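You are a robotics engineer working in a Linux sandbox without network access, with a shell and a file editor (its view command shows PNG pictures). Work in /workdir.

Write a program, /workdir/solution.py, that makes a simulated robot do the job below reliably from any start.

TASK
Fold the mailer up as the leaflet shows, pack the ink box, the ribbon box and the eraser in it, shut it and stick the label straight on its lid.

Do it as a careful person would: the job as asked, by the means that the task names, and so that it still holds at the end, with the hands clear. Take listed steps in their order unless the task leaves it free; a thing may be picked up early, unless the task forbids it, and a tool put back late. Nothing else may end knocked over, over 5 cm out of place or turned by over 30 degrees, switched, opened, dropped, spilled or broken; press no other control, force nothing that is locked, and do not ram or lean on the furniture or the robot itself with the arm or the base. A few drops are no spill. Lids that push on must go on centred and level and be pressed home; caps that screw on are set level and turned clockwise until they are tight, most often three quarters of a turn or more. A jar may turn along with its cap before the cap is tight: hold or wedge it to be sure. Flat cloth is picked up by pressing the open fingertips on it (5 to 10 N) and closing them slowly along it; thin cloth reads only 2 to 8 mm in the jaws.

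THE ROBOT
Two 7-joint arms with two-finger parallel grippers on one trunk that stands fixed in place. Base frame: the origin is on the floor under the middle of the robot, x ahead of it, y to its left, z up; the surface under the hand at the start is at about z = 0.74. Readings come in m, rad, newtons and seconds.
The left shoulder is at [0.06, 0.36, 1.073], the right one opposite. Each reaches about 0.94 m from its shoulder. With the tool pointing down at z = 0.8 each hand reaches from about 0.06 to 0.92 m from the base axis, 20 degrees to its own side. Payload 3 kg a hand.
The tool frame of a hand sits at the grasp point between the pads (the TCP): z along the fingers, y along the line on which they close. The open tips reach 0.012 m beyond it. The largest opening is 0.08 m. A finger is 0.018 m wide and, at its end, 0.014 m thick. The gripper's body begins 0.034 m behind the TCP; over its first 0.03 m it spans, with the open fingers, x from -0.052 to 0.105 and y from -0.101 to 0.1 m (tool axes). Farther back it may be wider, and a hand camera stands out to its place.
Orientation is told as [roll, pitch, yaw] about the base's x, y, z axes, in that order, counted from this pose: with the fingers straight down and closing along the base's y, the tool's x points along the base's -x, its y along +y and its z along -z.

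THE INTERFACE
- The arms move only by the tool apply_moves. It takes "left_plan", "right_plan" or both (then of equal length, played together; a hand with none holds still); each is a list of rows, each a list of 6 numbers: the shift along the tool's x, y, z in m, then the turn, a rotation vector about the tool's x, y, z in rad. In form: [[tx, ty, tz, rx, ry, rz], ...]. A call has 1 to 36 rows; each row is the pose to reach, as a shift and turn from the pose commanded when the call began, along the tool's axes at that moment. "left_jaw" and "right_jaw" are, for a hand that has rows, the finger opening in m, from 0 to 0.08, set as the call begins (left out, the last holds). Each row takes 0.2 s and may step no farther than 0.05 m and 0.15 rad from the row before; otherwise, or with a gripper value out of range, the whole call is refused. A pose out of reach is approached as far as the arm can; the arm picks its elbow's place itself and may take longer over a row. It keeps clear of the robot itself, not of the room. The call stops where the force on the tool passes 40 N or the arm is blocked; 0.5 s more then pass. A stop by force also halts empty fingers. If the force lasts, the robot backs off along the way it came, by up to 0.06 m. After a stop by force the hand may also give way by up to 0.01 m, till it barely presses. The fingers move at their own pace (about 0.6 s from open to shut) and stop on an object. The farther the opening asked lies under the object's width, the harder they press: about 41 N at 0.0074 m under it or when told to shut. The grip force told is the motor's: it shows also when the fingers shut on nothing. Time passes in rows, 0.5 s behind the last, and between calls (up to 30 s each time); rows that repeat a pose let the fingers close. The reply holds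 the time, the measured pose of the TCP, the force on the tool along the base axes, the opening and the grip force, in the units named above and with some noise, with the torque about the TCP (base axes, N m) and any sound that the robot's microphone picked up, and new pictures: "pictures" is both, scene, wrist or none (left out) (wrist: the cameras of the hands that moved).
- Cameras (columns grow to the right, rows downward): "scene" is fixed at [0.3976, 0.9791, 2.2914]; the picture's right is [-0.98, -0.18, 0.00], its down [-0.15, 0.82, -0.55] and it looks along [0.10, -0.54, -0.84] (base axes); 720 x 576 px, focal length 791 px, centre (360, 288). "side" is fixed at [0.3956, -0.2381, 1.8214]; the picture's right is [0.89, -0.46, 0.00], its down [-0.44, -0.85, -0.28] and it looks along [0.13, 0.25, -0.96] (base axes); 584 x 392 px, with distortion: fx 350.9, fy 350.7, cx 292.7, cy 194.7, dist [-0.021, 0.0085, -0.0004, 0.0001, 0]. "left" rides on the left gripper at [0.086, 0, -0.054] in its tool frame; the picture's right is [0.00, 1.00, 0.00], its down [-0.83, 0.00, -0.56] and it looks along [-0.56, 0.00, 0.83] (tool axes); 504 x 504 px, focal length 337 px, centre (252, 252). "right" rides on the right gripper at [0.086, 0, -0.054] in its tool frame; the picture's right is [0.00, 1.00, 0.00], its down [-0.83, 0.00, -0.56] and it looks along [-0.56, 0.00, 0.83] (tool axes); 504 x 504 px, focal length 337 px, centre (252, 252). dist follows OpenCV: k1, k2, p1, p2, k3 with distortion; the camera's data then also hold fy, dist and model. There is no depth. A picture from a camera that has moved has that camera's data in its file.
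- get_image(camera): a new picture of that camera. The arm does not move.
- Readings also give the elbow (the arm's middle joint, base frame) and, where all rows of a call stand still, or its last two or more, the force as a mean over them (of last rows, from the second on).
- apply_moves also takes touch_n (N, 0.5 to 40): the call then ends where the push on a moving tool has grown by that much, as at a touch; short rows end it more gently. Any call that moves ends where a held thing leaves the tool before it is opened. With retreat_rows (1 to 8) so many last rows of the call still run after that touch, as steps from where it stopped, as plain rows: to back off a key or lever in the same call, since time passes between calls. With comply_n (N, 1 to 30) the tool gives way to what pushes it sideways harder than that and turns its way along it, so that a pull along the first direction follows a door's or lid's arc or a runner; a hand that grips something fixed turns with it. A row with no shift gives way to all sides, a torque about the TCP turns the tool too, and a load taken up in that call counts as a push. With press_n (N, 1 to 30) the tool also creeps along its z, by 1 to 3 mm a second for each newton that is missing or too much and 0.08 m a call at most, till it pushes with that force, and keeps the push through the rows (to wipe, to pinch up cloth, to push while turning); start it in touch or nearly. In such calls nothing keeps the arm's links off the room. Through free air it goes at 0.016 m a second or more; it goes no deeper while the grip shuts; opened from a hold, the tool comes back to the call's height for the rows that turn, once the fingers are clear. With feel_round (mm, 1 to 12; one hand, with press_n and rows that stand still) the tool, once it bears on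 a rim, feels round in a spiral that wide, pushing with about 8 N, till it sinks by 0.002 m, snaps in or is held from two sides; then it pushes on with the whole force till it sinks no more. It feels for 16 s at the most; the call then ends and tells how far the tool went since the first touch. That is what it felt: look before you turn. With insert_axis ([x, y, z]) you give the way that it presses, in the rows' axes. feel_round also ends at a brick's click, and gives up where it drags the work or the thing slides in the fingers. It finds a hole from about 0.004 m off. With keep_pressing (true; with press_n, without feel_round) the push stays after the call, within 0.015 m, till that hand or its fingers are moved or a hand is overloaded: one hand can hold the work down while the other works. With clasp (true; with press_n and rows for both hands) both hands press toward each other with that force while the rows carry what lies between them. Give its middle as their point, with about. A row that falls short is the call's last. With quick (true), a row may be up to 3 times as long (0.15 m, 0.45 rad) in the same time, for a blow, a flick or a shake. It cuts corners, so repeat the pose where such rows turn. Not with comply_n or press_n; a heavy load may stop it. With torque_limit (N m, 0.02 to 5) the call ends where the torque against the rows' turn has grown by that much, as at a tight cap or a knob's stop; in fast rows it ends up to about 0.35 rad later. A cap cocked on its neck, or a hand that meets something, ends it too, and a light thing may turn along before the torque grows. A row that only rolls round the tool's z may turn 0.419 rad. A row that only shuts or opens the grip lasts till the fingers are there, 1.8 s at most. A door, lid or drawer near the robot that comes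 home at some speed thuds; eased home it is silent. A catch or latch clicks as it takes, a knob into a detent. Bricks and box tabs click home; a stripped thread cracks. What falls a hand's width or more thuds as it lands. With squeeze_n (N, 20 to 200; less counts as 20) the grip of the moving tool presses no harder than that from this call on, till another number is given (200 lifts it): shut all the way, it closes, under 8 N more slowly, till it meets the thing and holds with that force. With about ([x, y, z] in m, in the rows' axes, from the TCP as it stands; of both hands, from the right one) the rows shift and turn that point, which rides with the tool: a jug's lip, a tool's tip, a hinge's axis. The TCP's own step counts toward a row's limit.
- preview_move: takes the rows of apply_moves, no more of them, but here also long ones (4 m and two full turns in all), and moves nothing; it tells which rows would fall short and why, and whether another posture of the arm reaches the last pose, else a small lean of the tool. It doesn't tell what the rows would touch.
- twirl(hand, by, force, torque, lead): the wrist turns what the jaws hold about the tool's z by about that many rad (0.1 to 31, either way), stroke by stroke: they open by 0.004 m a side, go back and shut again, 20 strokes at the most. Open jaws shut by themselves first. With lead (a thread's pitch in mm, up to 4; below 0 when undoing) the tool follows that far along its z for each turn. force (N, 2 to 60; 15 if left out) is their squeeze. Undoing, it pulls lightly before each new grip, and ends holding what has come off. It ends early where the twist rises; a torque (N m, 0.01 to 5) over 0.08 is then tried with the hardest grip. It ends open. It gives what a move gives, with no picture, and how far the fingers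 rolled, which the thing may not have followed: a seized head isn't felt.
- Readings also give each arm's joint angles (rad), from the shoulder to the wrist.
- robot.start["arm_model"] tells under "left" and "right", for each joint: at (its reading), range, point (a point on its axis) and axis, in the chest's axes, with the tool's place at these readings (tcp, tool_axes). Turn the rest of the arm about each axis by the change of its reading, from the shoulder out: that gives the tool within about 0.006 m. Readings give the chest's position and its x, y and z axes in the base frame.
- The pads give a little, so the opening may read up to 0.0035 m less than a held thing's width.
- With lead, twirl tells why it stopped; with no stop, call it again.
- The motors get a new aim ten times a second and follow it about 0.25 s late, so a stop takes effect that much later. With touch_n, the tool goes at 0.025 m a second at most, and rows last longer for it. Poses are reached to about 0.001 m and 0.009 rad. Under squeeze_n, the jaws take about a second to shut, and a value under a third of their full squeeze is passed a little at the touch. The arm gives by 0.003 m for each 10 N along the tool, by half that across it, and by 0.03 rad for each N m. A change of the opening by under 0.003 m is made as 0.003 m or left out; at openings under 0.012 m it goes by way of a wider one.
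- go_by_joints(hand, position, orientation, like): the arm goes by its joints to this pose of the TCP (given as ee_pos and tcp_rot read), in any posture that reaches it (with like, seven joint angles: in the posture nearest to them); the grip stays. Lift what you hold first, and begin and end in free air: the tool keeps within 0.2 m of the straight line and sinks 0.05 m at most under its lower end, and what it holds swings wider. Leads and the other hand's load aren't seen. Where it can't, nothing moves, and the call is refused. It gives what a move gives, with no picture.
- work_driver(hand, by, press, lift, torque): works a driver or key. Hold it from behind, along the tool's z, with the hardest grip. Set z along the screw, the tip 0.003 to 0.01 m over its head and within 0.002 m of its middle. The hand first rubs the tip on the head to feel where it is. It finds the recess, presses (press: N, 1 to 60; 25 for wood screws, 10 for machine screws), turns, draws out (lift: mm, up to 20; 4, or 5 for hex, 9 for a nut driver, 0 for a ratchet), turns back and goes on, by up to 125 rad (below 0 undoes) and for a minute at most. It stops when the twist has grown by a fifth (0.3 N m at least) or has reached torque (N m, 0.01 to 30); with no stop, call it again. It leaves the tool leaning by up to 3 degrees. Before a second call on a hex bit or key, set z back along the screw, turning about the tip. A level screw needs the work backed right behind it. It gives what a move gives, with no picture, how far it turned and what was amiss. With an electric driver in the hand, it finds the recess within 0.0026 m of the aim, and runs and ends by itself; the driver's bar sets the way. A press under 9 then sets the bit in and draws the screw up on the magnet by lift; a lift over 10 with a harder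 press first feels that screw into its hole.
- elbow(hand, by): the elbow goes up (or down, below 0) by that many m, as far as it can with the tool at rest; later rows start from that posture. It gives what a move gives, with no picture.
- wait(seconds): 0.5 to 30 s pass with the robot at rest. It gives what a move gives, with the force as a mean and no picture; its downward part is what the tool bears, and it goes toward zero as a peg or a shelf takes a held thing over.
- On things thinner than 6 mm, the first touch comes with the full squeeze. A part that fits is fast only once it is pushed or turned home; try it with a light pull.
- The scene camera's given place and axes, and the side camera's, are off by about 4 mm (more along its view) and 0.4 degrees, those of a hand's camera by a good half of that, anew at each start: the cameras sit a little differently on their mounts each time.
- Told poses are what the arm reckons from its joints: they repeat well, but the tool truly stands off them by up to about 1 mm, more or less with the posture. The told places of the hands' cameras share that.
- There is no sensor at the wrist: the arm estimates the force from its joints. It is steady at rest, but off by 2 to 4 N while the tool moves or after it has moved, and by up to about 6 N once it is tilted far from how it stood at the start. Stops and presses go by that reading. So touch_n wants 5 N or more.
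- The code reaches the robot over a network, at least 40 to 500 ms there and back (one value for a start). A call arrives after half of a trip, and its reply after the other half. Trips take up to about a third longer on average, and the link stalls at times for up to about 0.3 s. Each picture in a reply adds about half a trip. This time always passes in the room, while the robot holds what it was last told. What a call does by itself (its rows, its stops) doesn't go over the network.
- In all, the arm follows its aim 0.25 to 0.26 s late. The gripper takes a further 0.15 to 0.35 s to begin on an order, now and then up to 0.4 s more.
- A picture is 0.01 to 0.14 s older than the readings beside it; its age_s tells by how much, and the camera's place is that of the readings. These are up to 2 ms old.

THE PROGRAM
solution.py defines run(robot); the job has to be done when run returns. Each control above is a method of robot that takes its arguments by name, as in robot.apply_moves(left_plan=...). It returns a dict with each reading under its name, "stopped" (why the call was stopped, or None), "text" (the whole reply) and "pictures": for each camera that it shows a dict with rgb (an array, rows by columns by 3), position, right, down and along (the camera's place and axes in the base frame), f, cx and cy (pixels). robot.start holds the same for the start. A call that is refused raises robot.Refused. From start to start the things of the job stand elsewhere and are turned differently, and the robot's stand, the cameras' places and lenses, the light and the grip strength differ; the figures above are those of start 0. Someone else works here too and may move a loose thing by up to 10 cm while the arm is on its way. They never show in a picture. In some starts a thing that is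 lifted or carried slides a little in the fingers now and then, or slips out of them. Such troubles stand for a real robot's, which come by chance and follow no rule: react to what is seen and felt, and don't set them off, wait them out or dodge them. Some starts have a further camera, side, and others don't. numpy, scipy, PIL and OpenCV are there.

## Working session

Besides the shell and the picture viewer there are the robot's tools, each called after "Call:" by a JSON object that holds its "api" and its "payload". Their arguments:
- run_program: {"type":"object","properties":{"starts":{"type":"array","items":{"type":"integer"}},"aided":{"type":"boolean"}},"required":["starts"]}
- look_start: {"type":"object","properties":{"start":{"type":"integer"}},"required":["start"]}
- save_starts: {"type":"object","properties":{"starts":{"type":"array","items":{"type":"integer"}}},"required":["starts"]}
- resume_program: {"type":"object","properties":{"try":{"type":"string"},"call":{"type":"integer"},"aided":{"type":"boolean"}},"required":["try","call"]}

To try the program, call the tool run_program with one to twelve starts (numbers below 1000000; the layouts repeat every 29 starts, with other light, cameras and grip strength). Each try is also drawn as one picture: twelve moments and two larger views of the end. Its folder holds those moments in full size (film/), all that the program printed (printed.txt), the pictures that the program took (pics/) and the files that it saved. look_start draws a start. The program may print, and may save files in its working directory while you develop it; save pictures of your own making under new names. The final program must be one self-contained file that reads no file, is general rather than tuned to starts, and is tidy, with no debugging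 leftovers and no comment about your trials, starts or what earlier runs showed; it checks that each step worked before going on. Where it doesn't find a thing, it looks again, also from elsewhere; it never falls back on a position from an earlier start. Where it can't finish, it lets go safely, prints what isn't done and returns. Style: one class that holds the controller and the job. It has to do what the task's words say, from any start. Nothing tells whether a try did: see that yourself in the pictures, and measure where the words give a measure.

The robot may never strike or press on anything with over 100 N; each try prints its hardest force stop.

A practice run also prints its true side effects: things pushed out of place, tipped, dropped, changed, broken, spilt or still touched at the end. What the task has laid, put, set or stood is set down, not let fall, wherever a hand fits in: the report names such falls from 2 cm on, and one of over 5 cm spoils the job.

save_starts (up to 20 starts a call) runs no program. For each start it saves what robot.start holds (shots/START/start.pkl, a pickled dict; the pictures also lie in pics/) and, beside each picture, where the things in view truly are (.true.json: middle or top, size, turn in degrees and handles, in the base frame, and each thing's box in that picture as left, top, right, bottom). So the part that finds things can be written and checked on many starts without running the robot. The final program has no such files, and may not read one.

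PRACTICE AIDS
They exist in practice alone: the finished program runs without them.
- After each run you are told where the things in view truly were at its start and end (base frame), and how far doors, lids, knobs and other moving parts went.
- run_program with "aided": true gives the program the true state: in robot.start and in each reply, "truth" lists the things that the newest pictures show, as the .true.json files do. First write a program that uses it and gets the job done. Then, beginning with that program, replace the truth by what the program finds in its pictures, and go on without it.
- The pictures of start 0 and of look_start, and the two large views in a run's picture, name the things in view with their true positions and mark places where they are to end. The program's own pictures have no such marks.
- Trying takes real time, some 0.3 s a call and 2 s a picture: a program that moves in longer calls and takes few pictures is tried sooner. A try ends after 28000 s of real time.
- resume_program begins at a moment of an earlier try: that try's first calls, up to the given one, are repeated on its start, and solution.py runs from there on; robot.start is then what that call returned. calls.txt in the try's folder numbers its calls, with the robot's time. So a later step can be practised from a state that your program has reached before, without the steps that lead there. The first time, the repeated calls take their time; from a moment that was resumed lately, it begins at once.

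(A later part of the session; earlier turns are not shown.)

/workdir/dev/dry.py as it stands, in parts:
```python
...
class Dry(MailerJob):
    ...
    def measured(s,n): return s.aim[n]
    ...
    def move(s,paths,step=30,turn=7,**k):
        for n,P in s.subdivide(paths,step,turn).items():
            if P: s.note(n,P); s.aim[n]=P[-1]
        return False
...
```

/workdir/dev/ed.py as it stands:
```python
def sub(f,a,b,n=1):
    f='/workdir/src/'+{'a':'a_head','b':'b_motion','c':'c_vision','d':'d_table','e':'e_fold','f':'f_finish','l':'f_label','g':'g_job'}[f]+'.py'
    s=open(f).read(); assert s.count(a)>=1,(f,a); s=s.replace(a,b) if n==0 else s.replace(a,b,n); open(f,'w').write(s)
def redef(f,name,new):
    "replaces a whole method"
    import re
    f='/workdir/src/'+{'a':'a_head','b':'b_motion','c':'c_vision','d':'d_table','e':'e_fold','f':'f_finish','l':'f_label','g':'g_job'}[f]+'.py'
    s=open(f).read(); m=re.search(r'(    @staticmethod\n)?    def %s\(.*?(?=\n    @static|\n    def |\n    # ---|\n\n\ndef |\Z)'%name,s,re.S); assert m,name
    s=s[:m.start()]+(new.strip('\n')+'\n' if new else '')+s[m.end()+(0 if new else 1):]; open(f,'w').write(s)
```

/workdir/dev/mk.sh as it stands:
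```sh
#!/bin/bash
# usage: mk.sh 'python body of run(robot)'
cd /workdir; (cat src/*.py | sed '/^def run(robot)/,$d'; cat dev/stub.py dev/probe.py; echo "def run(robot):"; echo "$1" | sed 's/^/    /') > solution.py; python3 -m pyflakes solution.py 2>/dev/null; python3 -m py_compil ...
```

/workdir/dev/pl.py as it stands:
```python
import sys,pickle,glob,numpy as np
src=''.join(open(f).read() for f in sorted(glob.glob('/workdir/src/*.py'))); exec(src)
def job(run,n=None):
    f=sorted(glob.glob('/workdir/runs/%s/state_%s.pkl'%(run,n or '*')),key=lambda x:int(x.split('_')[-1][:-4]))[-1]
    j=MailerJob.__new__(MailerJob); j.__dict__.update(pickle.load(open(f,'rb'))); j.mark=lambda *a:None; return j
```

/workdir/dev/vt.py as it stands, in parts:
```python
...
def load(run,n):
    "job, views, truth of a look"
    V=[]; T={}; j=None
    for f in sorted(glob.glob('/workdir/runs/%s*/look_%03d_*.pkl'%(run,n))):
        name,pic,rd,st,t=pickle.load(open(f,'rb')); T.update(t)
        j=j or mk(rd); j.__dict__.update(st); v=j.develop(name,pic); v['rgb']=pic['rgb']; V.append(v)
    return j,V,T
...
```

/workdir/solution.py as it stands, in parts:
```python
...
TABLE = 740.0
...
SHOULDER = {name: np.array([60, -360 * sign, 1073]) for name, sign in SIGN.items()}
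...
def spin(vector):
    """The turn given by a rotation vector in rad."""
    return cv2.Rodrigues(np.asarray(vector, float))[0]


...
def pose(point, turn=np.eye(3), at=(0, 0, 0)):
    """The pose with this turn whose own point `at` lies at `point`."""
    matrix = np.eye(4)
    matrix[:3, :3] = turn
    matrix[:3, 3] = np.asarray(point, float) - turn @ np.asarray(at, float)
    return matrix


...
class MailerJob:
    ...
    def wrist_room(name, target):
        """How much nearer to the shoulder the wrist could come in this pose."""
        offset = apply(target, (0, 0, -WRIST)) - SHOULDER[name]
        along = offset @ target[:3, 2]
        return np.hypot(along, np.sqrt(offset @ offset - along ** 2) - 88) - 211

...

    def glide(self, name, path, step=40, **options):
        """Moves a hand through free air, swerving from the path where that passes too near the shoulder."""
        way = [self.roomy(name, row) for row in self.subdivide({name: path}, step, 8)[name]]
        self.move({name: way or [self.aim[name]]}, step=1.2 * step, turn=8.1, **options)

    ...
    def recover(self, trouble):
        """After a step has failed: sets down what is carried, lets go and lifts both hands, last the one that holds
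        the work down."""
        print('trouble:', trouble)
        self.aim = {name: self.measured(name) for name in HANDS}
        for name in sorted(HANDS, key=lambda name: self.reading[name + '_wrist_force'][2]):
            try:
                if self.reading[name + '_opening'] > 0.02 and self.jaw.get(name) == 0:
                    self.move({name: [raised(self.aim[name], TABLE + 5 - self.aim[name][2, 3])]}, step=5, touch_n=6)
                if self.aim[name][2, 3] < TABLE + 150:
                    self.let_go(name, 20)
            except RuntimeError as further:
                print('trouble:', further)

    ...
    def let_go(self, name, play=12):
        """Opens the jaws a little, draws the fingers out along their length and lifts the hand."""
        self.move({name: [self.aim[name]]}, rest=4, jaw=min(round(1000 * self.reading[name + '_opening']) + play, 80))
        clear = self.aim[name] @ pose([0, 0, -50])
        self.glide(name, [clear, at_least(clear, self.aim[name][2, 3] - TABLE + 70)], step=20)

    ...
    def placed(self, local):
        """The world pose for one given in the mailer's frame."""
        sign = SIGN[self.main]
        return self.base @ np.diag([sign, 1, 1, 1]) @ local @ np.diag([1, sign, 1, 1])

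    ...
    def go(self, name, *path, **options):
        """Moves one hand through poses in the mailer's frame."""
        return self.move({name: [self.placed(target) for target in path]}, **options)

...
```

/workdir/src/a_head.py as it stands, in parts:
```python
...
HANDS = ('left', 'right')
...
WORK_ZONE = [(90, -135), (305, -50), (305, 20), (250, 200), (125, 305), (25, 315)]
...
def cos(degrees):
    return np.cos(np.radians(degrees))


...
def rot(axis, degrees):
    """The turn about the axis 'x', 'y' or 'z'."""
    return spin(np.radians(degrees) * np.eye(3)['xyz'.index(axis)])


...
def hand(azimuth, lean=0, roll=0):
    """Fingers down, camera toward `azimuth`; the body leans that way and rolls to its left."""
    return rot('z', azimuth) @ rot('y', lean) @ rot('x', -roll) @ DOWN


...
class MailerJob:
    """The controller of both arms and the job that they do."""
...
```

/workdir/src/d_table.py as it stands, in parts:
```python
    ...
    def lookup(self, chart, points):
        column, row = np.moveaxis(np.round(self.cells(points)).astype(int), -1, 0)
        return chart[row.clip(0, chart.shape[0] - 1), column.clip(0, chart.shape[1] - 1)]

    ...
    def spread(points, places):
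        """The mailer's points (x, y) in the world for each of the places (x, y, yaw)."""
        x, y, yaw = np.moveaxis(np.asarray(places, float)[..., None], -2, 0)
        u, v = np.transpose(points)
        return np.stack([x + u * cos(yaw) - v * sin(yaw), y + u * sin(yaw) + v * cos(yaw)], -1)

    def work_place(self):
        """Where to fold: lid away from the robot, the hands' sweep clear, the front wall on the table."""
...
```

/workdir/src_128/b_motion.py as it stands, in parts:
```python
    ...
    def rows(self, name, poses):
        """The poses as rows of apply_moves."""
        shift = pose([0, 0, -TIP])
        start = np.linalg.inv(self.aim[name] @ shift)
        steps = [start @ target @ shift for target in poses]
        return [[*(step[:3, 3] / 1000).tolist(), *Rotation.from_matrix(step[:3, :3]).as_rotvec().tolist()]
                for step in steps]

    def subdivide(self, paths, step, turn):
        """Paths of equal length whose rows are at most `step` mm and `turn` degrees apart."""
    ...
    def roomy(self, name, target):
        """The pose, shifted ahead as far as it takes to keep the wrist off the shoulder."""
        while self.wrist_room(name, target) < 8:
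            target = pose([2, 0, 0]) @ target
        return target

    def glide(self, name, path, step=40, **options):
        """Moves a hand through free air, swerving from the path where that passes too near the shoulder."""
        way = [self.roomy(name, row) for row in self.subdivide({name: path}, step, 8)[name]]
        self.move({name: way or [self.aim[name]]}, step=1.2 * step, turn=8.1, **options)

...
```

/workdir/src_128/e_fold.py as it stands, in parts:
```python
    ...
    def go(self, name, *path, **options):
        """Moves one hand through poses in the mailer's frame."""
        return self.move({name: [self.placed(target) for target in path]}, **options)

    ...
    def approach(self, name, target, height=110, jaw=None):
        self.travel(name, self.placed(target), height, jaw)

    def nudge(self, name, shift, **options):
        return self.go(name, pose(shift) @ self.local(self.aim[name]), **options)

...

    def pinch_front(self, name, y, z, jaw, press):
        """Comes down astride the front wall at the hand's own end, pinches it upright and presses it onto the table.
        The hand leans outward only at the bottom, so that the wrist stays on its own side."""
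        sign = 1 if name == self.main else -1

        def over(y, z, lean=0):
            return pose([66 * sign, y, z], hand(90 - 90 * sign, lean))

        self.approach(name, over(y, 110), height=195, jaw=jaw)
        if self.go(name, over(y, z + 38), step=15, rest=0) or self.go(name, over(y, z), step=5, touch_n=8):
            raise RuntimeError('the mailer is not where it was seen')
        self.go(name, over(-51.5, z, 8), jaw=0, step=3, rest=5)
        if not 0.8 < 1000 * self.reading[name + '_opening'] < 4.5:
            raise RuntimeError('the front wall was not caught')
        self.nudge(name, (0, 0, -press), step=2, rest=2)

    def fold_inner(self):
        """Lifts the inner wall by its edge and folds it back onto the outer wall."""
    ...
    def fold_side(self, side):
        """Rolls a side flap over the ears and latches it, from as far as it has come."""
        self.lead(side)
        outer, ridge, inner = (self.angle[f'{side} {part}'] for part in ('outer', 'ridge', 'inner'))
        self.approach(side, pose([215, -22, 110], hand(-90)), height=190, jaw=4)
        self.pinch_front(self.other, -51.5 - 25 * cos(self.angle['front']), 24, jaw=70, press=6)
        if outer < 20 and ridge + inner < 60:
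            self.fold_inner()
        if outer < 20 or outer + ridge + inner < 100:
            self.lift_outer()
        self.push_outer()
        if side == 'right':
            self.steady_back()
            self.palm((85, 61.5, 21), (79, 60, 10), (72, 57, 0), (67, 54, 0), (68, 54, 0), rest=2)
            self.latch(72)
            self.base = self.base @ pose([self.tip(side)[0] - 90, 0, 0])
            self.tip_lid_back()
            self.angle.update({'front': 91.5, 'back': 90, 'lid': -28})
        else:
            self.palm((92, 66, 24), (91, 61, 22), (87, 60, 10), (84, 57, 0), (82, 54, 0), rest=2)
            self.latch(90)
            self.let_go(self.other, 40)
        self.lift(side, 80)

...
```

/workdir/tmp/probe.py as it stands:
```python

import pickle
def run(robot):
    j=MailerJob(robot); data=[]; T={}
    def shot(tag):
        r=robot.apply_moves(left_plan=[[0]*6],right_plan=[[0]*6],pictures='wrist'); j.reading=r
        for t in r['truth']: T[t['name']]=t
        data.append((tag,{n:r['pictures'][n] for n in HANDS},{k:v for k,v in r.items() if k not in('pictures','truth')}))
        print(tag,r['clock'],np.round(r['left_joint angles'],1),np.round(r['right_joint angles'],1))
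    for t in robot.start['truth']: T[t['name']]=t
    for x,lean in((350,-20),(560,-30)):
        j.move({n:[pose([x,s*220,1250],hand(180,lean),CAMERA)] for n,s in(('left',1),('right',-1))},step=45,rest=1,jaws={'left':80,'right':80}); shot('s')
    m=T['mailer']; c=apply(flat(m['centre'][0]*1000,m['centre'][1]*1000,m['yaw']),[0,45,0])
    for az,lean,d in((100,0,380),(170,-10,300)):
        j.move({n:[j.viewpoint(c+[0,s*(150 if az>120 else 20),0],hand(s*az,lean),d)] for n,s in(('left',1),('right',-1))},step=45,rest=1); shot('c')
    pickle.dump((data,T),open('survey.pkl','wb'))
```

```bash
cd /workdir; cp -r src src_129; cat > /tmp/e.py <<'E'
from ed import *
sub('b','''    def glide(self, name, path, step=40, **options):''','''    def eased(self, name, target, room=12):
        """The pose, leant about the fingertips as far as it takes to keep the wrist off the shoulder."""
        axis = np.cross((0, 0, 1), target[:3, 3] - SHOULDER[name])
        for _ in range(40):
            if self.wrist_room(name, target) >= room:
                break
            target = pose(target[:3, 3], spin(0.005 * axis / np.linalg.norm(axis)) @ target[:3, :3])
        return target

    def glide(self, name, path, step=40, **options):''')
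sub('b','''                if self.aim[name][2, 3] < TABLE + 150:
                    self.let_go(name, 20)''','''                if self.aim[name][2, 3] < TABLE + 150:
                    self.move({name: [self.eased(name, self.aim[name], 28)]}, turn=3)
                    self.let_go(name, 20)''')
sub('e','''        return self.move({name: [self.placed(target) for target in path]}, **options)''','''        return self.move({name: [self.eased(name, self.placed(target)) for target in path]}, **options)''')
E
cd dev; PYTHONPATH=. python3 /tmp/e.py; python3 dry.py; cd ..; grep -n "self.go(" src/f_*.py | wc -l; dev/mk.sh 'dev(robot,[lambda j:(j.jaw.clear(),j.recover("x")),"side_latched(\"left\")","ensure(lambda: j.fold_side(\"left\"), lambda: j.side_latched(\"left\"))".replace("ensure","ensure") and (lambda j: j.ensure(lambda: j.fold_side("left"), lambda: j.side_latched("left")))],resume=("129_start176",373))'; tail -3 solution.py
```

```text
                       355,80   365,90  376,150   365,30    372,0  415,170  365,-40  400,100  440,135
fold_front R               55       68      126       27       18      162        9       94      144
fold_back L                22       21       12       67       95       13      125       39       49
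crease_front L             40       40       13       85      113       32      141       59       71
fold_ears L                11       18       10       38       58       28       73       43       62
pinch_front L              24       25        9       65       89       27      113       47       64
fly R                      45       59      106       27       15      148        9       93      146
fold_inner R               62       75      120       44       36      160       16      107      158
steady_back L              28       30       12       65       89       38      113       52       71
fly L                       8        8        8        8       20       15       32       22       48
fold_inner L               12       12       12       19       36       43       48       34       69
fold_tuck R                63       77      131       34       19      171        8      108      161
31
            print('left',x,y,az,m.group(0)[:90] if 'short by' in t else 'ok')
def run(robot):
    dev(robot,[lambda j:(j.jaw.clear(),j.recover("x")),"side_latched(\"left\")","ensure(lambda: j.fold_side(\"left\"), lambda: j.side_latched(\"left\"))".replace("ensure","ensure") and (lambda j: j.ensure(lambda: j.fold_side("left"), lambda: j.side_latched("left")))],resume=("129_start176",373))
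```

Call:
{"api": "resume_program", "payload": {"try": "129_start176", "call": 388, "aided": true}}

```text
start 176: the program ran to its end; ended at 834 s after 8 calls; force stops 2, the hardest at 41 N; side effects: none; picture: runs/130_start176/film.png
truly, at the start (base frame, m): mailer middle [0.476, 0.051, 0.741], turned 28.0 degrees; ink box middle [0.423, 0.411, 0.749], turned -11.0 degrees; mailer inside top [0.474, 0.054, 0.743], turned 28.0 degrees; ribbon box middle [0.545, 0.335, 0.748], turned 27.0 degrees; eraser middle [0.308, -0.22, 0.748], turned -180.0 degrees; label middle [0.375, -0.295, 0.799], turned -88.0 degrees; label feeder middle [0.413, -0.294, 0.775], turned -88.0 degrees; mailer right lid wing middle [0.491, 0.239, 0.741], turned to 0.0 degrees (shut 90.0, open 0.0); mailer tuck flap middle [0.365, 0.256, 0.741], turned to -0.0 degrees (shut 90.0, open 0.0); mailer lid middle [0.4, 0.19, 0.741], turned to -0.0 degrees (shut 90.0, open 0.0); mailer left front ear middle [0.414, -0.072, 0.741], turned to -0.0 degrees (shut 90.0, open 0.0); mailer front wall middle [0.514, -0.019, 0.741], turned to 0.0 degrees (shut 90.0, open 0.0); mailer right back ear middle [0.537, 0.173, 0.741], turned to 0.0 degrees (shut 90.0, open 0.0); mailer back wall middle [0.438, 0.121, 0.741], turned to -0.0 degrees (shut 90.0, open 0.0); mailer left lid wing middle [0.31, 0.142, 0.741], turned to 0.0 degrees (shut 90.0, open 0.0); mailer right front ear middle [0.612, 0.035, 0.741], turned to -0.0 degrees (shut 90.0, open 0.0)
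truly, at the end (base frame, m): mailer middle [0.366, 0.089, 0.741], turned -86.0 degrees; ink box middle [0.423, 0.411, 0.749], turned -11.0 degrees; mailer inside top [0.37, 0.089, 0.743], turned -86.0 degrees; ribbon box middle [0.545, 0.335, 0.748], turned 27.0 degrees; eraser middle [0.53, -0.199, 0.748], turned -179.0 degrees; label middle [0.375, -0.295, 0.799], turned -88.0 degrees; mailer left inner wall middle [0.352, 0.272, 0.749], turned to 14.8 degrees (shut 90.0, open 0.0); mailer left wall top middle [0.354, 0.242, 0.742], turned to -0.6 degrees (shut 90.0, open 0.0); mailer left outer wall middle [0.357, 0.211, 0.742], turned to 0.3 degrees (shut 90.0, open 0.0); mailer left front ear middle [0.329, 0.182, 0.769], turned to 74.8 degrees (shut 90.0, open 0.0); mailer left back ear middle [0.389, 0.186, 0.769], turned to 76.5 degrees (shut 90.0, open 0.0); mailer left lid wing middle [0.435, 0.197, 0.843], turned to 0.0 degrees (shut 90.0, open 0.0); mailer right lid wing middle [0.451, -0.007, 0.843], turned to -0.0 degrees (shut 90.0, open 0.0); mailer tuck flap middle [0.479, 0.098, 0.908], turned to -1.3 degrees (shut 90.0, open 0.0); mailer right wall top middle [0.373, -0.001, 0.799], turned to 89.8 degrees (shut 90.0, open 0.0); mailer lid middle [0.443, 0.095, 0.842], turned to -26.6 degrees (shut 90.0, open 0.0)
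truly, parts that move: mailer right lid wing turns from 90 (shut) to 0 (open) degrees: 0 at the start, 0 to 0 on the way, -0 at the end; mailer tuck flap turns from 90 (shut) to 0 (open) degrees: -0 at the start, -2.6 to 8.9 on the way, -1.3 at the end; mailer lid turns from 90 (shut) to 0 (open) degrees: -0 at the start, -58.2 to 38.5 on the way, -26.6 at the end; mailer left front ear turns from 90 (shut) to 0 (open) degrees: -0 at the start, -33.3 to 146.8 on the way, 74.8 at the end; mailer front wall turns from 90 (shut) to 0 (open) degrees: 0 at the start, 0 to 150.7 on the way, 89.9 at the end; mailer right back ear turns from 90 (shut) to 0 (open) degrees: 0 at the start, -0.4 to 145 on the way, 89.4 at the end; mailer back wall turns from 90 (shut) to 0 (open) degrees: -0 at the start, -0 to 88.3 on the way, 88.3 at the end; mailer left lid wing turns from 90 (shut) to 0 (open) degrees: 0 at the start, 0 to 0 on the way, 0 at the end
trouble: x
trouble: a pose is out of reach
FAILED side_latched("left") a pose is out of reach
```

```bash
cd /workdir; sed 's/ [A-Za-z]*=[-0-9]*//g' runs/130_start176/log.txt | cut -c1-330
```

```text
[374] 824s dev.recover L(-209.6,-22.3,43.6) F(-7,-1,4) o3.4 q0.4,-0.7,0.1 M(-0,1,2 y1 t0) | left hand out of reach, approached as far as the arm can: row 2 (row 2: the arm would meet the robot's body; short by 0.001 m and 0.087 rad)
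[375] 825s dev.recover R(66.2,-50.7,24.2) F(5,-2,16) o2.7 q0.3,-0.3,0.1 M(-0,1,2 y1 t0)
[376] 827s recover.let_go R(66.1,-52.1,18.1) F(1,-0,4) o22.4 q0.3,-0.3,0.1 M(11,2,1 y1 t0)
[377] 828s let_go.glide R(73.0,-51.9,88.1) F(1,-0,0) o22.4 q0.6,-0.1,0.2 M(11,2,1 y1 t0)
[378] 830s travel.glide R(144.5,38.9,240.6) F(-0,-0,0) o80.2 q0.6,0.1,0.8 M(11,2,1 y1 t0)
clock: 831.9 / left_ee_pos: [0.3297, 0.3063, 0.7951] / left_tcp_rot: [0.013, 0.003, 0.063] / left_wrist_force: [-2.3, 0.3, -2.1] / left_moment: [0.14, -0.03, -0.03] / left_opening: 0.0042 / left_grasp_force: 0.1 / left_joint angles: [-0.414, 0.072, 0.408, 3.033, -0.686, 0.063, 0.742] / left_elbow: [0.163, 0.3689, 1 ... 414, 0.04
[379] 832s travel.straighten R(144.9,40.1,246.5) F(1,0,-0) o80.2 q0.2,0.0,0.9 M(11,2,1 y1 t0)
[380] 833s travel.glide R(144.2,39.3,246.5) F(1,-0,-0) o80.2 q0.2,0.0,0.9 M(11,2,1 y1 t0)
[381] 834s travel.glide L(-208.4,-22.0,43.1) F(-0,-2,-2) o79.8 q0.4,-0.7,0.1 M(11,2,1 y1 t0) | left hand out of reach, approached as far as the arm can: row 1 (row 1: joint 4 at its end (1 is at the shoulder); short by 0.024 m and 0.0 rad)
```

```bash
cd /workdir; cat >> dev/probe.py <<'E'
def escapes(j):
    j.aim={n:j.measured(n) for n in HANDS}; A=j.aim['left']; print(j.reading['left_joint angles'], j.wrist_room('left',A), A[:3,3])
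    def t(tag,*P):
        x=j.robot.preview_move(left_plan=j.rows('left',list(P)))['text']; m=re.search(r'row \d+: [^)]*',x)
        print(tag,m.group(0)[:120] if 'short by' in x else 'ok')
    for i in range(3):
        for s in (-40,-15,-4,4,15,40): t(f'shift {i} {s}',pose(s*np.eye(3)[i])@A)
    for a in 'xyz':
        for s in (-20,-8,-3,3,8,20): t(f'rot {a} {s}',pose(A[:3,3],rot(a,s)@A[:3,:3]))
    for by in (0.03,-0.03):
        try:
            r=j.robot.elbow(hand='left',by=by); print(by,r['left_joint angles'],r['text'][-200:].replace('\n',' / '))
        except j.robot.Refused as e: print(e)
E
dev/mk.sh 'dev(robot,[escapes],resume=("129_start176",373))'
```

```text
(no output)
```

Call:
{"api": "resume_program", "payload": {"try": "129_start176", "call": 388, "aided": true}}

```text
start 176: the program ran to its end; ended at 827 s after 38 calls; force stops 0; side effects: mo box front is still touched; mo box left inner is still touched; picture: runs/131_start176/film.png
truly, at the start (base frame, m): mailer middle [0.476, 0.051, 0.741], turned 28.0 degrees; ink box middle [0.423, 0.411, 0.749], turned -11.0 degrees; mailer inside top [0.474, 0.054, 0.743], turned 28.0 degrees; ribbon box middle [0.545, 0.335, 0.748], turned 27.0 degrees; eraser middle [0.308, -0.22, 0.748], turned -180.0 degrees; label middle [0.375, -0.295, 0.799], turned -88.0 degrees; label feeder middle [0.413, -0.294, 0.775], turned -88.0 degrees; mailer right lid wing middle [0.491, 0.239, 0.741], turned to 0.0 degrees (shut 90.0, open 0.0); mailer tuck flap middle [0.365, 0.256, 0.741], turned to -0.0 degrees (shut 90.0, open 0.0); mailer lid middle [0.4, 0.19, 0.741], turned to -0.0 degrees (shut 90.0, open 0.0); mailer left front ear middle [0.414, -0.072, 0.741], turned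 to -0.0 degrees (shut 90.0, open 0.0); mailer front wall middle [0.514, -0.019, 0.741], turned to 0.0 degrees (shut 90.0, open 0.0); mailer right back ear middle [0.537, 0.173, 0.741], turned to 0.0 degrees (shut 90.0, open 0.0); mailer back wall middle [0.438, 0.121, 0.741], turned to -0.0 degrees (shut 90.0, open 0.0); mailer left lid wing middle [0.31, 0.142, 0.741], turned to 0.0 degrees (shut 90.0, open 0.0); mailer right front ear middle [0.612, 0.035, 0.741], turned to -0.0 degrees (shut 90.0, open 0.0)
truly, at the end (base frame, m): mailer middle [0.364, 0.1, 0.742], turned -86.0 degrees; ink box middle [0.423, 0.411, 0.749], turned -11.0 degrees; mailer inside top [0.368, 0.101, 0.743], turned -86.0 degrees; ribbon box middle [0.545, 0.335, 0.748], turned 27.0 degrees; eraser middle [0.53, -0.199, 0.748], turned -179.0 degrees; label middle [0.375, -0.295, 0.799], turned -88.0 degrees; mailer left inner wall middle [0.352, 0.275, 0.763], turned to 37.7 degrees (shut 90.0, open 0.0); mailer right inner wall middle [0.369, 0.014, 0.771], turned to 89.5 degrees (shut 90.0, open 0.0); mailer right outer wall middle [0.37, 0.007, 0.77], turned to 89.5 degrees (shut 90.0, open 0.0); mailer right wall top middle [0.369, 0.01, 0.799], turned to 89.8 degrees (shut 90.0, open 0.0); mailer front wall middle [0.312, 0.097, 0.77], turned to 90.1 degrees (shut 90.0, open 0.0); mailer left wall top middle [0.354, 0.254, 0.742], turned to 10.7 degrees (shut 90.0, open 0.0); mailer left outer wall middle [0.356, 0.222, 0.741], turned to -0.1 degrees (shut 90.0, open 0.0); mailer left front ear middle [0.328, 0.194, 0.769], turned to 74.8 degrees (shut 90.0, open 0.0); mailer back wall middle [0.416, 0.104, 0.77], turned to 88.3 degrees (shut 90.0, open 0.0); mailer left back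 ear middle [0.388, 0.197, 0.769], turned to 76.6 degrees (shut 90.0, open 0.0)
truly, parts that move: mailer right lid wing turns from 90 (shut) to 0 (open) degrees: 0 at the start, 0 to 0 on the way, 0 at the end; mailer tuck flap turns from 90 (shut) to 0 (open) degrees: -0 at the start, -0 to -0 on the way, -0 at the end; mailer lid turns from 90 (shut) to 0 (open) degrees: -0 at the start, -0 to -0 on the way, -0 at the end; mailer left front ear turns from 90 (shut) to 0 (open) degrees: -0 at the start, -0 to 74.8 on the way, 74.8 at the end; mailer front wall turns from 90 (shut) to 0 (open) degrees: 0 at the start, 0 to 90.1 on the way, 90.1 at the end; mailer right back ear turns from 90 (shut) to 0 (open) degrees: 0 at the start, 0 to 0 on the way, 0 at the end; mailer back wall turns from 90 (shut) to 0 (open) degrees: -0 at the start, -0 to 88.3 on the way, 88.3 at the end; mailer left lid wing turns from 90 (shut) to 0 (open) degrees: 0 at the start, 0 to 0 on the way, 0 at the end
763] -12.165163364383545 [329.24235426 307.58698204 783.50039   ]
shift 0 -40 row 1: the arm would meet the robot's body; short by 0.039 m and 0.0 rad; another posture of the arm reaches the last po
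shift 0 -15 row 1: the arm would meet the robot's body; short by 0.014 m and 0.0 rad; another posture of the arm reaches the last po
shift 0 -4 ok
shift 0 4 ok
shift 0 15 ok
shift 0 40 ok
shift 1 -40 ok
shift 1 -15 ok
shift 1 -4 ok
shift 1 4 ok
shift 1 15 row 1: the arm would meet the robot's body; short by 0.007 m and 0.0 rad; another posture of the arm reaches the last po
shift 1 40 row 1: the arm would meet the robot's body; short by 0.03 m and 0.0 rad; another posture of the arm reaches the last pos
shift 2 -40 ok
shift 2 -15 ok
shift 2 -4 ok
shift 2 4 row 1: the arm would meet the robot's body; short by 0.004 m and 0.0 rad; another posture of the arm reaches the last po
shift 2 15 row 1: joint 4 at its end (1 is at the shoulder
shift 2 40 row 1: joint 4 at its end (1 is at the shoulder
rot x -20 row 1: the arm would meet the robot's body; short by 0.004 m and 0.349 rad; another posture of the arm reaches the last 
rot x -8 row 1: the arm would meet the robot's body; short by 0.002 m and 0.14 rad; another posture of the arm reaches the last p
rot x -3 row 1: the arm would meet the robot's body; short by 0.001 m and 0.052 rad; another posture of the arm reaches the last 
rot x 3 ok
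rot x 8 ok
rot x 20 ok
rot y -20 ok
rot y -8 row 1: joint 4 at its end (1 is at the shoulder
rot y -3 ok
rot y 3 row 1: the arm would meet the robot's body; short by 0.001 m and 0.052 rad; another posture of the arm reaches the last 
rot y 8 row 1: the arm would meet the robot's body; short by 0.002 m and 0.14 rad; another posture of the arm reaches the last p
rot y 20 row 1: the arm would meet the robot's body; short by 0.004 m and 0.349 rad; another posture of the arm reaches the last 
rot z -20 ok
rot z -8 ok
rot z -3 ok
rot z 3 ok
rot z 8 ok
rot z 20 ok
0.03 [-0.403, 0.072, 0.382, 3.035, -0.721, 0.051, 0.763]  0.098, -0.483] / right_elbow: [0.2152, -0.2271, 1.3279] / chest position: [-0.0003, 0.0, 1.073] / chest axes: [[1.0, 0.0, 0.0003], [0.0, 1.0, 0.0], [-0.0003, 0.0, 1.0]] / stops so far: 2, the hardest at 41 N
-0.03 [-0.403, 0.072, 0.382, 3.035, -0.721, 0.051, 0.763]  0.098, -0.483] / right_elbow: [0.2152, -0.2271, 1.3279] / chest position: [-0.0002, 0.0, 1.073] / chest axes: [[1.0, 0.0, 0.0003], [0.0, 1.0, 0.0], [-0.0003, 0.0, 1.0]] / stops so far: 2, the hardest at 41 N
```

```bash
cd /workdir/dev; cat pl.py | head -20; cat > land.py <<'E'
from pl import *
import pickle,glob,re,sys
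for run in sys.argv[1:]:
    d='/workdir/runs/'+run
    fs=sorted(glob.glob(d+'/state_*.pkl'),key=lambda f:int(re.search(r'state_(\d+)',f).group(1)))
    S=[s for s in (pickle.load(open(f,'rb')) for f in fs[:9]) if s['angle']['front']>40][0]
    j=MailerJob.__new__(MailerJob); j.__dict__.update(S)
    zone = np.array(WORK_ZONE + [(-x, y) for x, y in WORK_ZONE[::-1]])
    zone = np.linspace(zone, np.roll(zone, 1, 0), 12).reshape(-1, 2); zone = np.r_[zone, 0.8 * zone, 0.6 * zone]
    print(run,'edge',j.edge,'chosen',j.work_place())
    ys=np.arange(-20,180,15); print('    ',*['%7d'%y for y in ys])
    for x in range(345,425,10):
        print(x,*['%3.0f/%3.0f'%(j.lookup(j.room,j.spread(zone,[(x,y,-90)])).min(), j.wrist_room('left',pose([x-26,y+225,TABLE+43],hand(180)))) for y in ys])
E
ls -d ../runs/11[3-7]_* ../runs/128_* | tr '\n' ' ' | sed 's#../runs/##g' | fold -w 200 | tail -5; python3 land.py 129_start176 128_start150
```

```text
import sys,pickle,glob,numpy as np
src=''.join(open(f).read() for f in sorted(glob.glob('/workdir/src/*.py'))); exec(src)
def job(run,n=None):
    f=sorted(glob.glob('/workdir/runs/%s/state_%s.pkl'%(run,n or '*')),key=lambda x:int(x.split('_')[-1][:-4]))[-1]
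    j=MailerJob.__new__(MailerJob); j.__dict__.update(pickle.load(open(f,'rb'))); j.mark=lambda *a:None; return j
113_start28 113_start30 113_start31 113_start33 113_start34 113_start36 113_start38 113_start43 113_start51 113_start53 113_start55 113_start56 114_start36 115_start29 115_start32 115_start33 115_star
t34 115_start35 115_start37 115_start39 115_start41 115_start44 115_start46 115_start55 115_start72 116_start29 116_start32 116_start34 116_start35 116_start36 116_start39 116_start40 116_start42 116_
start45 116_start47 116_start55 116_start72 117_start34 117_start48 117_start49 117_start50 117_start52 117_start54 117_start55 117_start57 117_start58 117_start59 117_start63 117_start84 128_start121
 128_start130 128_start138 128_start140 128_start142 128_start145 128_start147 128_start149 128_start150 128_start171 128_start179 128_start208 129_start176 edge 195.0 chosen [360.  80. -90.]
         -20      -5      10      25      40      55      70      85     100     115     130     145     160     175
345 -40/ 14 -50/  7 -48/  1 -35/ -5 -20/-10 -10/-15   7/-18  21/-21  27/-24  25/-25  21/-26  20/-26  20/-25  20/-23
355 -35/ 23 -48/ 16 -52/  9 -37/  4 -25/ -1 -10/ -6   5/ -9  20/-12  18/-14  15/-16  11/-17  10/-16  10/-15  10/-14
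365 -35/ 31 -45/ 24 -54/ 18 -40/ 12 -25/  8 -15/  3   5/ -0  10/ -3  10/ -5   5/ -7   5/ -7  -5/ -7  -5/ -6  -5/ -5
375 -30/ 39 -42/ 33 -55/ 27 -42/ 21 -30/ 17 -15/ 12   5/  9  -5/  6  -5/  4 -10/  3 -10/  2 -15/  2 -15/  3 -15/  5
385 -30/ 48 -40/ 41 -52/ 36 -46/ 30 -31/ 26 -16/ 22 -10/ 18 -11/ 16 -15/ 14 -18/ 12 -20/ 12 -25/ 12 -22/ 13 -25/ 14
395 -32/ 56 -36/ 50 -50/ 44 -48/ 39 -33/ 35 -20/ 31 -20/ 28 -21/ 25 -25/ 23 -27/ 22 -30/ 21 -31/ 21 -31/ 22 -32/ 24
405 -35/ 65 -35/ 59 -49/ 53 -50/ 48 -35/ 44 -25/ 40 -29/ 37 -31/ 34 -35/ 32 -36/ 31 -40/ 31 -38/ 31 -40/ 32 -42/ 33
415 -35/ 74 -35/ 68 -49/ 62 -50/ 57 -35/ 53 -35/ 49 -38/ 46 -41/ 44 -44/ 42 -46/ 41 -47/ 40 -48/ 40 -50/ 41 -52/ 43
128_start150 edge 245.0 chosen [370. 145. -90.]
         -20      -5      10      25      40      55      70      85     100     115     130     145     160     175
345 -33/ 14 -41/  7 -48/  1 -51/ -5 -49/-10 -42/-15 -33/-18 -25/-21 -15/-24 -11/-25  -5/-26  14/-26  25/-25  25/-23
355 -33/ 23 -38/ 16 -46/  9 -53/  4 -53/ -1 -44/ -6 -37/ -9 -30/-12 -25/-14 -15/-16  -7/-17  10/-16  15/-15  15/-14
365 -37/ 31 -31/ 24 -37/ 18 -46/ 12 -51/  8 -50/  3 -41/ -0 -32/ -3 -30/ -5 -25/ -7 -10/ -7   7/ -7   5/ -6   5/ -5
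375 -46/ 39 -37/ 33 -33/ 27 -36/ 21 -42/ 17 -49/ 12 -49/  9 -41/  6 -32/  4 -25/  3 -14/  2  -5/  2  -7/  3 -10/  5
385 -51/ 48 -43/ 41 -37/ 36 -32/ 30 -40/ 26 -47/ 22 -53/ 18 -49/ 16 -42/ 14 -30/ 12 -15/ 12 -15/ 12 -16/ 13 -20/ 14
395 -53/ 56 -50/ 50 -41/ 44 -37/ 39 -33/ 35 -42/ 31 -51/ 28 -53/ 25 -44/ 23 -31/ 22 -25/ 21 -25/ 21 -26/ 22 -27/ 24
405 -46/ 65 -49/ 59 -49/ 53 -43/ 48 -32/ 44 -35/ 40 -41/ 37 -51/ 34 -48/ 32 -35/ 31 -35/ 31 -35/ 31 -36/ 32 -35/ 33
415 -41/ 74 -47/ 68 -53/ 62 -47/ 57 -42/ 53 -43/ 49 -42/ 46 -43/ 44 -51/ 42 -45/ 41 -45/ 40 -45/ 40 -45/ 41 -45/ 43
```

```bash
cd /workdir; cat src/f_finish.py
```

```text
    # ---------------------------------------------------------------- packing and shutting

    def carry(self, name, way_in):
        """Takes a held item, low where the table is free, to the hand's side of the mailer and along the way in."""
        here, sign = self.aim[name], SIGN[name]
        x, y, z = apply(np.linalg.inv(self.base), here[:3, 3])
        beside = self.base @ pose([250 * sign, 0, z], hand(-90))
        path = [here, pose(apply(self.base, (sign * max(sign * x, 250), y, z)), here[:3, :3]),
                pose(beside[:3, 3], here[:3, :3])]
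        way = np.linspace([step[:3, 3] for step in path[:-1]], [step[:3, 3] for step in path[1:]], 12)
        path.append(pose(beside[:3, 3], hand(-sign * (self.twist(name, here) + self.twist(name, beside)) / 2)))
        height = 26 if self.lookup(self.room, way[2:]).min() > 60 else 85
        self.glide(name, [raised(step, height) for step in (*path, beside)], step=30, rest=0)
        self.go(name, *way_in, step=40, rest=2)

    def locate(self, item):
        """Looks into the tray for the item; where it isn't there, looks for it all over the table."""
        name = self.packer(item)
        self.withdraw(PARTNER[name])
        self.travel(name, self.base @ self.viewpoint((0, 10, 0), hand(-90, -20), 310), height=210, jaw=80)
        views = self.look([name])
        self.fit(views, ['lid'])
        for shift in (0, 90, -90, None):
            found = self.find_item(views, item)
            if found is not None:
                self.items[item] = found
                self.mark('%s at %s %.0f' % (item, (np.linalg.inv(self.base) @ found)[:2, 3].round(), heading(np.linalg.inv(self.base) @ found)))
                return
            if shift is not None:
                views = self.overview(shift)
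        raise RuntimeError(f'the {item} was not found')

    def in_tray(self, item):
        return (abs(self.local(self.items[item])[:2, 3]) < (85, 50)).all()

    def seated(self, item):
        """Whether the item lies in its place, clear of where the wings and the tuck flap will go."""
        place = self.local(self.items[item])
        return abs(wrap(heading(place) - 90, 180)) < 15 and (abs(place[:2, 3] - SLOTS[item][:2]) < (12, 11)).all()

    def regrip(self, name, item):
        """Takes an item in the tray by its upper edges. One that lies against a side wall is first pried off it: the
        jaws open with one finger on its top while the other one pushes the wall away."""
        for _ in range(3):
            x, y = self.local(self.items[item])[:2, 3]
            if abs(x) < 41 or item == 'eraser':
                break
            side = np.sign(x)
            self.approach(name, pose([side * min(abs(x), 54), np.clip(y, -15, 20), 34], hand(-90, 0, -6 * side)),
                          height=210, jaw=0)
            self.feel(name, (0, 0, -1), 5, first=8, stiffness=2.5, limit=22)
            self.nudge(name, (-18 * side, 0, 2), jaw=42, step=3, rest=4)
            self.lift(name, 60)
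            self.locate(item)
        place = self.local(self.items[item])
        turn = hand(np.clip(wrap(heading(place) + 90, 180), -12, 12) - 90, 0, -np.clip(place[0, 3] / 4, -12, 12))
        target = pose([place[0, 3], np.clip(place[1, 3], -15, 20), 15], turn)
        self.approach(name, target @ pose([0, 0, -70]), height=210, jaw=ITEMS[item][1] + 9)
        self.go(name, target @ pose([0, 0, -28]), step=15, rest=0)
        self.go(name, target, step=4, touch_n=7)
        self.move({name: [self.aim[name]]}, jaw=0, rest=5)
        return np.linalg.inv(place) @ target if self.holds(name, ITEMS[item][1]) else None

    def packer(self, item):
        return 'left' if self.items[item][1, 3] > self.base[1, 3] else 'right'

    def pack(self, item):
        """Lays the item on the tray's floor: the boxes at its ends, the eraser between them."""
        self.lead('right')
        name, inside = self.packer(item), self.in_tray(item)
        x, y, roll, height = SLOTS[item]
        self.withdraw(PARTNER[name])
        grip = self.regrip(name, item) if inside else self.pick(name, item)
        if grip is None:
            raise RuntimeError(f'the {item} was not caught')

        def over(across, rise):
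            return pose([across, y, height + rise], hand(-90, 0, roll), (np.linalg.inv(grip)[0, 3], 0, 0))

        side, clear = SIGN[name], 80 - height + abs(roll) / 4
        if inside:
            self.go(name, raised(self.local(self.aim[name]), 22), over(0.7 * x, 28), step=8)
        else:
            self.carry(name, [over(190 * side, 28), over(150 * side, clear), over(0.7 * x, clear),
                              over(0.7 * x, clear - 1), over(0.7 * x, 30)])
        if not self.holds(name, ITEMS[item][1]):
            raise RuntimeError(f'the {item} has slipped out')
        self.go(name, over(0.8 * x, 12), over(x, 4), over(x, 0), step=4, touch_n=7)
        self.let_go(name, 8)

    @staticmethod
    def on_lid(x, inside, along, turn, at=(0, 0, 0)):
        """A pose by the upright lid: `inside` in front of it and `along` above its hinge."""
        return pose([x, 52 - inside, 58.3 + along], turn, at)

    def pinch_wing(self, side, behind):
        """Sweeps a wing forward from `behind` the upright lid and pinches it flat against the lid."""
        self.lead(side)

        def back(x, inside, azimuth=25):
            return self.on_lid(x, inside, 52, hand(azimuth, 60), (-9, 36, 0))

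        def astride(x, inside, azimuth, along):
            return self.on_lid(x, inside, along, hand(azimuth, 60), (-9, 0, 0))

        self.approach(side, pose([200, 80, 230], hand(0, 30)), height=230, jaw=44)
        self.go(side, raised(back(125, -behind), 100), back(121, -behind))
        self.go(side, back(121, -3), step=15, rest=0)
        self.go(side, *[back(*polar(40 - angle / 25, angle, 1.5) + (82, 0), np.interp(angle, [20, 80], [25, 0]))
                        for angle in range(10, 91, 10)], step=10, rest=0)
        self.go(side, self.on_lid(74, 23, 54, hand(25, 60), (-9, 22, 0)), step=5)
        self.go(side, astride(66, 11, 12, 60), jaw=26, step=5, rest=2)
        self.go(side, astride(58, 11, 0, 68), step=5)
        self.go(side, astride(58, 1, 0, 68), jaw=0, rest=4)
        if not 3.2 < 1000 * self.reading[side + '_opening'] < 9:
            raise RuntimeError(f'the {side} wing was not caught')
        self.creased.add(side)

    def release_wing(self, side):
        self.lead(side)
        self.nudge(side, (0, 0, 3), jaw=30, rest=4)
        self.go(side, *[self.on_lid(x, 1, along, hand(0, 60), (-9, 0, 0))
                        for x, along in ((70, 68), (125, 100), (150, 140))], step=15)

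    def fold_tuck(self):
        """Sweeps the tuck flap forward, only a little past square: its spring is what will keep the lid shut."""
        def finger(angle):
            return self.on_lid(5, *polar(40, angle, 1.5)[::-1] + (0, 99.7), hand(0), (0, 34, 0))

        def beside(x):
            return self.on_lid(x, -15, 139, hand(0), (0, 34, 0))

        self.go('right', pose([170, -40, 200], hand(0)), pose([170, 110, 200], hand(0)), beside(75), beside(5), jaw=40)
        self.go('right', *map(finger, range(0, 91, 5)), rest=0)
        self.go('right', self.on_lid(5, 12, 92, hand(0)), self.on_lid(5, 12, 88, hand(0)), step=3, rest=2)
        self.go('right', self.on_lid(5, 18, 125, hand(0)), self.on_lid(5, 18, 165, hand(0)))

    def hold_rim(self):
        """The right hand presses the tray down by its side wall, clear of the lid's way."""
        self.lead('right')
        self.approach('right', pose([90, -5, 68], hand(0, 40), (-4, 0, 0)), height=220, jaw=56)
        self.hold_down('right', 19)

    def fold_lid_flaps(self):
        """Creases both wings and the tuck flap. The right hand holds the tray until the left one holds the lid; while
        there is room for its palm in front of the lid, that is the lid's stop."""
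        self.lead('right')
        self.withdraw('left')
        if self.angle['tuck'] < 15:
            self.pinch_front('right', -51.5, 28, jaw=50, press=4)
            leave = [pose([66, y, z], hand(0, 8)) for y, z in ((-51.5, 28), (-62, 80))]
        else:
            self.approach('right', pose([89, -38, 70], hand(-90, 15)), height=220, jaw=0)
            self.hold_down('right', 19)
            leave = [pose([0, 0, rise]) @ self.local(self.measured('right')) for rise in (1, 20)]
        self.pinch_wing('left', 65)
        self.lead('right')
        self.go('right', leave[0], jaw=30, rest=4)
        self.fly('right', leave[1], pose([130, -70, 110], hand(0, 8)))
        self.nudge('left', (0, 0, -6), step=1.5, rest=2)
        self.fold_tuck()
        self.pinch_wing('right', 15)
        self.release_wing('right')
        self.release_wing('left')
        self.angle['lid'] = -8

    def shut(self):
        """The left jaws straddle lid and tuck flap: the rear finger brings the lid forward, the front one bends the
        flap in behind the front wall and, once it is seen to stay there, the rear one presses the lid home."""
        gap, hinge = 70, np.array([50, 58.3])

        def on_top(lid, along, roll):
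            return pose([0, *hinge + polar(along, 90 + lid, 1.5)], rot('x', roll) @ hand(180, 8), (0, gap / 2, 0))

        def on_flap(lid, tuck, clear):
            roll = lid + np.degrees(np.arcsin((29 * sin(tuck) - 1.5 * cos(tuck) + 1.5 + clear) / gap)) - 90
            point = hinge + polar(99.7, 90 + lid) + polar(29, 90 + lid + tuck, 1.5)
            return pose([0, *point], rot('x', roll) @ hand(180, 8), (0, -gap / 2, 0))

        first = [on_top(lid, np.interp(lid, [0, 52], [87, 82]), np.interp(lid, [25, 52], [-25, -17]))
                 for lid in np.linspace(min(self.angle['lid'], 45) - 7, 52, 10)]
        self.hold_rim()
        self.approach('left', raised(first[0], 60), height=220, jaw=gap)
        self.go('left', *first, step=12)
        bending = ((52, 57, 0), (53, 70, 1), (55, 85, 1), (56, 100, 1), (56, 112, 0), (58, 117, 0))
        self.go('left', *[on_flap(*step) for step in bending], step=3)
        for step in ((62, 117, -1), (67, 112, -1), (72, 106, -1), (72, 88, 1)):
            self.go('left', on_flap(*step), step=2, rest=2)
        self.go('left', on_top(50, 40, 0), on_top(45, 60, -3), step=6)
        self.angle.update({'left wing': 95, 'right wing': 95})
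        views = self.look()
        inside = {'lid': 72, 'tuck': 103}
        states = [inside] + [{'lid': lid, 'tuck': tuck} for lid in (35, 45, 55, 65) for tuck in (45, 60)]
        self.mark('tuck %s' % [int(self.overlap(views, self.base, state)) for state in states])
        if max(states, key=lambda state: self.overlap(views, self.base, state)) is not inside:
            raise RuntimeError('the tuck flap did not stay behind the front wall')
        self.go('left', on_top(62, 72, -3), *[on_top(lid, 72, -3) for lid in (70, 80, 88, 95)], step=2.5, rest=2)
        self.ajar = self.tip('left')[2] > 64
        self.lift('right', 60)
        self.lift('left', 60)
        self.angle.update({'left wing': 90, 'right wing': 90, 'tuck': 90})
```

```bash
cd /workdir; cp src_129/*.py src/; cat > /tmp/e.py <<'E'
from ed import *
sub('b','''        way = [self.roomy(name, row) for row in self.subdivide({name: path}, step, 8)[name]]
''','''        cramped = [self.aim[name]] * int(self.wrist_room(name, self.aim[name]) < 0)
        way = [self.roomy(name, row) for row in cramped + self.subdivide({name: path}, step, 8)[name]]
''')
sub('e','''    def pinch_front(self, name, y, z, jaw, press):
        """Comes down astride the front wall at the hand's own end, pinches it upright and presses it onto the table.
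        The hand leans outward only at the bottom, so that the wrist stays on its own side."""''','''    def pinch_front(self, name, y, z, jaw, press, ahead=0):
        """Comes down astride the front wall at the hand's own end, pinches it upright, slides it `ahead` and presses it
        onto the table. The hand leans outward only at the bottom, so that the wrist stays on its own side."""''')
sub('e','''        self.nudge(name, (0, 0, -press), step=2, rest=2)

    def fold_inner''','''        self.base = pose([ahead, 0, 0]) @ self.base
        self.go(name, over(-51.5, z, 8), over(-51.5, z - press, 8), step=2, rest=2)

    def fold_inner''')
sub('e','''        self.approach(side, pose([215, -22, 110], hand(-90)), height=190, jaw=4)
        self.pinch_front(self.other, -51.5 - 25 * cos(self.angle['front']), 24, jaw=70, press=6)
''','''        tightest = self.placed(pose([225, -22, 43], hand(-90)))
        self.approach(side, pose([215, -22, 110], hand(-90)), height=190, jaw=4)
        self.pinch_front(self.other, -51.5 - 25 * cos(self.angle['front']), 24, jaw=70, press=6,
                         ahead=(self.roomy(side, tightest) - tightest)[0, 3])
''')
E
cd dev; PYTHONPATH=. python3 /tmp/e.py; cd ..; dev/mk.sh 'dev(robot,[lambda j:(j.jaw.clear(),j.recover("x")),"side_latched(\"left\")",(lambda j: j.ensure(lambda: j.fold_side("left"), lambda: j.side_latched("left")))],resume=("129_start176",373))'
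```

```text
(no output)
```

Call:
{"api": "resume_program", "payload": {"try": "129_start176", "call": 388, "aided": true}}

```text
start 176: the program ran to its end; ended at 968 s after 70 calls; force stops 0; side effects: none; picture: runs/132_start176/film.png
truly, at the start (base frame, m): mailer middle [0.476, 0.051, 0.741], turned 28.0 degrees; ink box middle [0.423, 0.411, 0.749], turned -11.0 degrees; mailer inside top [0.474, 0.054, 0.743], turned 28.0 degrees; ribbon box middle [0.545, 0.335, 0.748], turned 27.0 degrees; eraser middle [0.308, -0.22, 0.748], turned -180.0 degrees; label middle [0.375, -0.295, 0.799], turned -88.0 degrees; label feeder middle [0.413, -0.294, 0.775], turned -88.0 degrees; mailer right lid wing middle [0.491, 0.239, 0.741], turned to 0.0 degrees (shut 90.0, open 0.0); mailer tuck flap middle [0.365, 0.256, 0.741], turned to -0.0 degrees (shut 90.0, open 0.0); mailer lid middle [0.4, 0.19, 0.741], turned to -0.0 degrees (shut 90.0, open 0.0); mailer left front ear middle [0.414, -0.072, 0.741], turned to -0.0 degrees (shut 90.0, open 0.0); mailer front wall middle [0.514, -0.019, 0.741], turned to 0.0 degrees (shut 90.0, open 0.0); mailer right back ear middle [0.537, 0.173, 0.741], turned to 0.0 degrees (shut 90.0, open 0.0); mailer back wall middle [0.438, 0.121, 0.741], turned to -0.0 degrees (shut 90.0, open 0.0); mailer left lid wing middle [0.31, 0.142, 0.741], turned to 0.0 degrees (shut 90.0, open 0.0); mailer right front ear middle [0.612, 0.035, 0.741], turned to -0.0 degrees (shut 90.0, open 0.0)
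truly, at the end (base frame, m): mailer middle [0.391, 0.101, 0.741], turned -86.0 degrees; ink box middle [0.423, 0.411, 0.749], turned -11.0 degrees; mailer inside top [0.395, 0.101, 0.743], turned -86.0 degrees; ribbon box middle [0.545, 0.335, 0.748], turned 27.0 degrees; eraser middle [0.53, -0.199, 0.748], turned -179.0 degrees; label middle [0.375, -0.295, 0.799], turned -88.0 degrees; mailer right lid wing middle [0.473, 0.003, 0.843], turned to -0.0 degrees (shut 90.0, open 0.0); mailer left lid wing middle [0.46, 0.208, 0.843], turned to 0.0 degrees (shut 90.0, open 0.0); mailer tuck flap middle [0.501, 0.108, 0.909], turned to -1.2 degrees (shut 90.0, open 0.0); mailer right wall top middle [0.397, 0.011, 0.799], turned to 88.9 degrees (shut 90.0, open 0.0); mailer left wall top middle [0.385, 0.191, 0.798], turned to 91.1 degrees (shut 90.0, open 0.0); mailer lid middle [0.466, 0.106, 0.843], turned to -26.4 degrees (shut 90.0, open 0.0); mailer right back ear middle [0.426, 0.013, 0.769], turned to 89.4 degrees (shut 90.0, open 0.0); mailer left back ear middle [0.415, 0.193, 0.769], turned to 89.4 degrees (shut 90.0, open 0.0); mailer right outer wall middle [0.397, 0.008, 0.77], turned to 89.5 degrees (shut 90.0, open 0.0); mailer left outer wall middle [0.385, 0.194, 0.77], turned to 89.5 degrees (shut 90.0, open 0.0)
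truly, parts that move: mailer right lid wing turns from 90 (shut) to 0 (open) degrees: 0 at the start, 0 to 0 on the way, -0 at the end; mailer tuck flap turns from 90 (shut) to 0 (open) degrees: -0 at the start, -1.3 to -0 on the way, -1.2 at the end; mailer lid turns from 90 (shut) to 0 (open) degrees: -0 at the start, -26.5 to -0 on the way, -26.4 at the end; mailer left front ear turns from 90 (shut) to 0 (open) degrees: -0 at the start, -0 to 90.3 on the way, 89.4 at the end; mailer front wall turns from 90 (shut) to 0 (open) degrees: 0 at the start, 0 to 90.6 on the way, 90.1 at the end; mailer right back ear turns from 90 (shut) to 0 (open) degrees: 0 at the start, 0 to 89.4 on the way, 89.4 at the end; mailer back wall turns from 90 (shut) to 0 (open) degrees: -0 at the start, -0 to 89.2 on the way, 89.2 at the end; mailer left lid wing turns from 90 (shut) to 0 (open) degrees: 0 at the start, 0 to 0 on the way, 0 at the end
trouble: x
```

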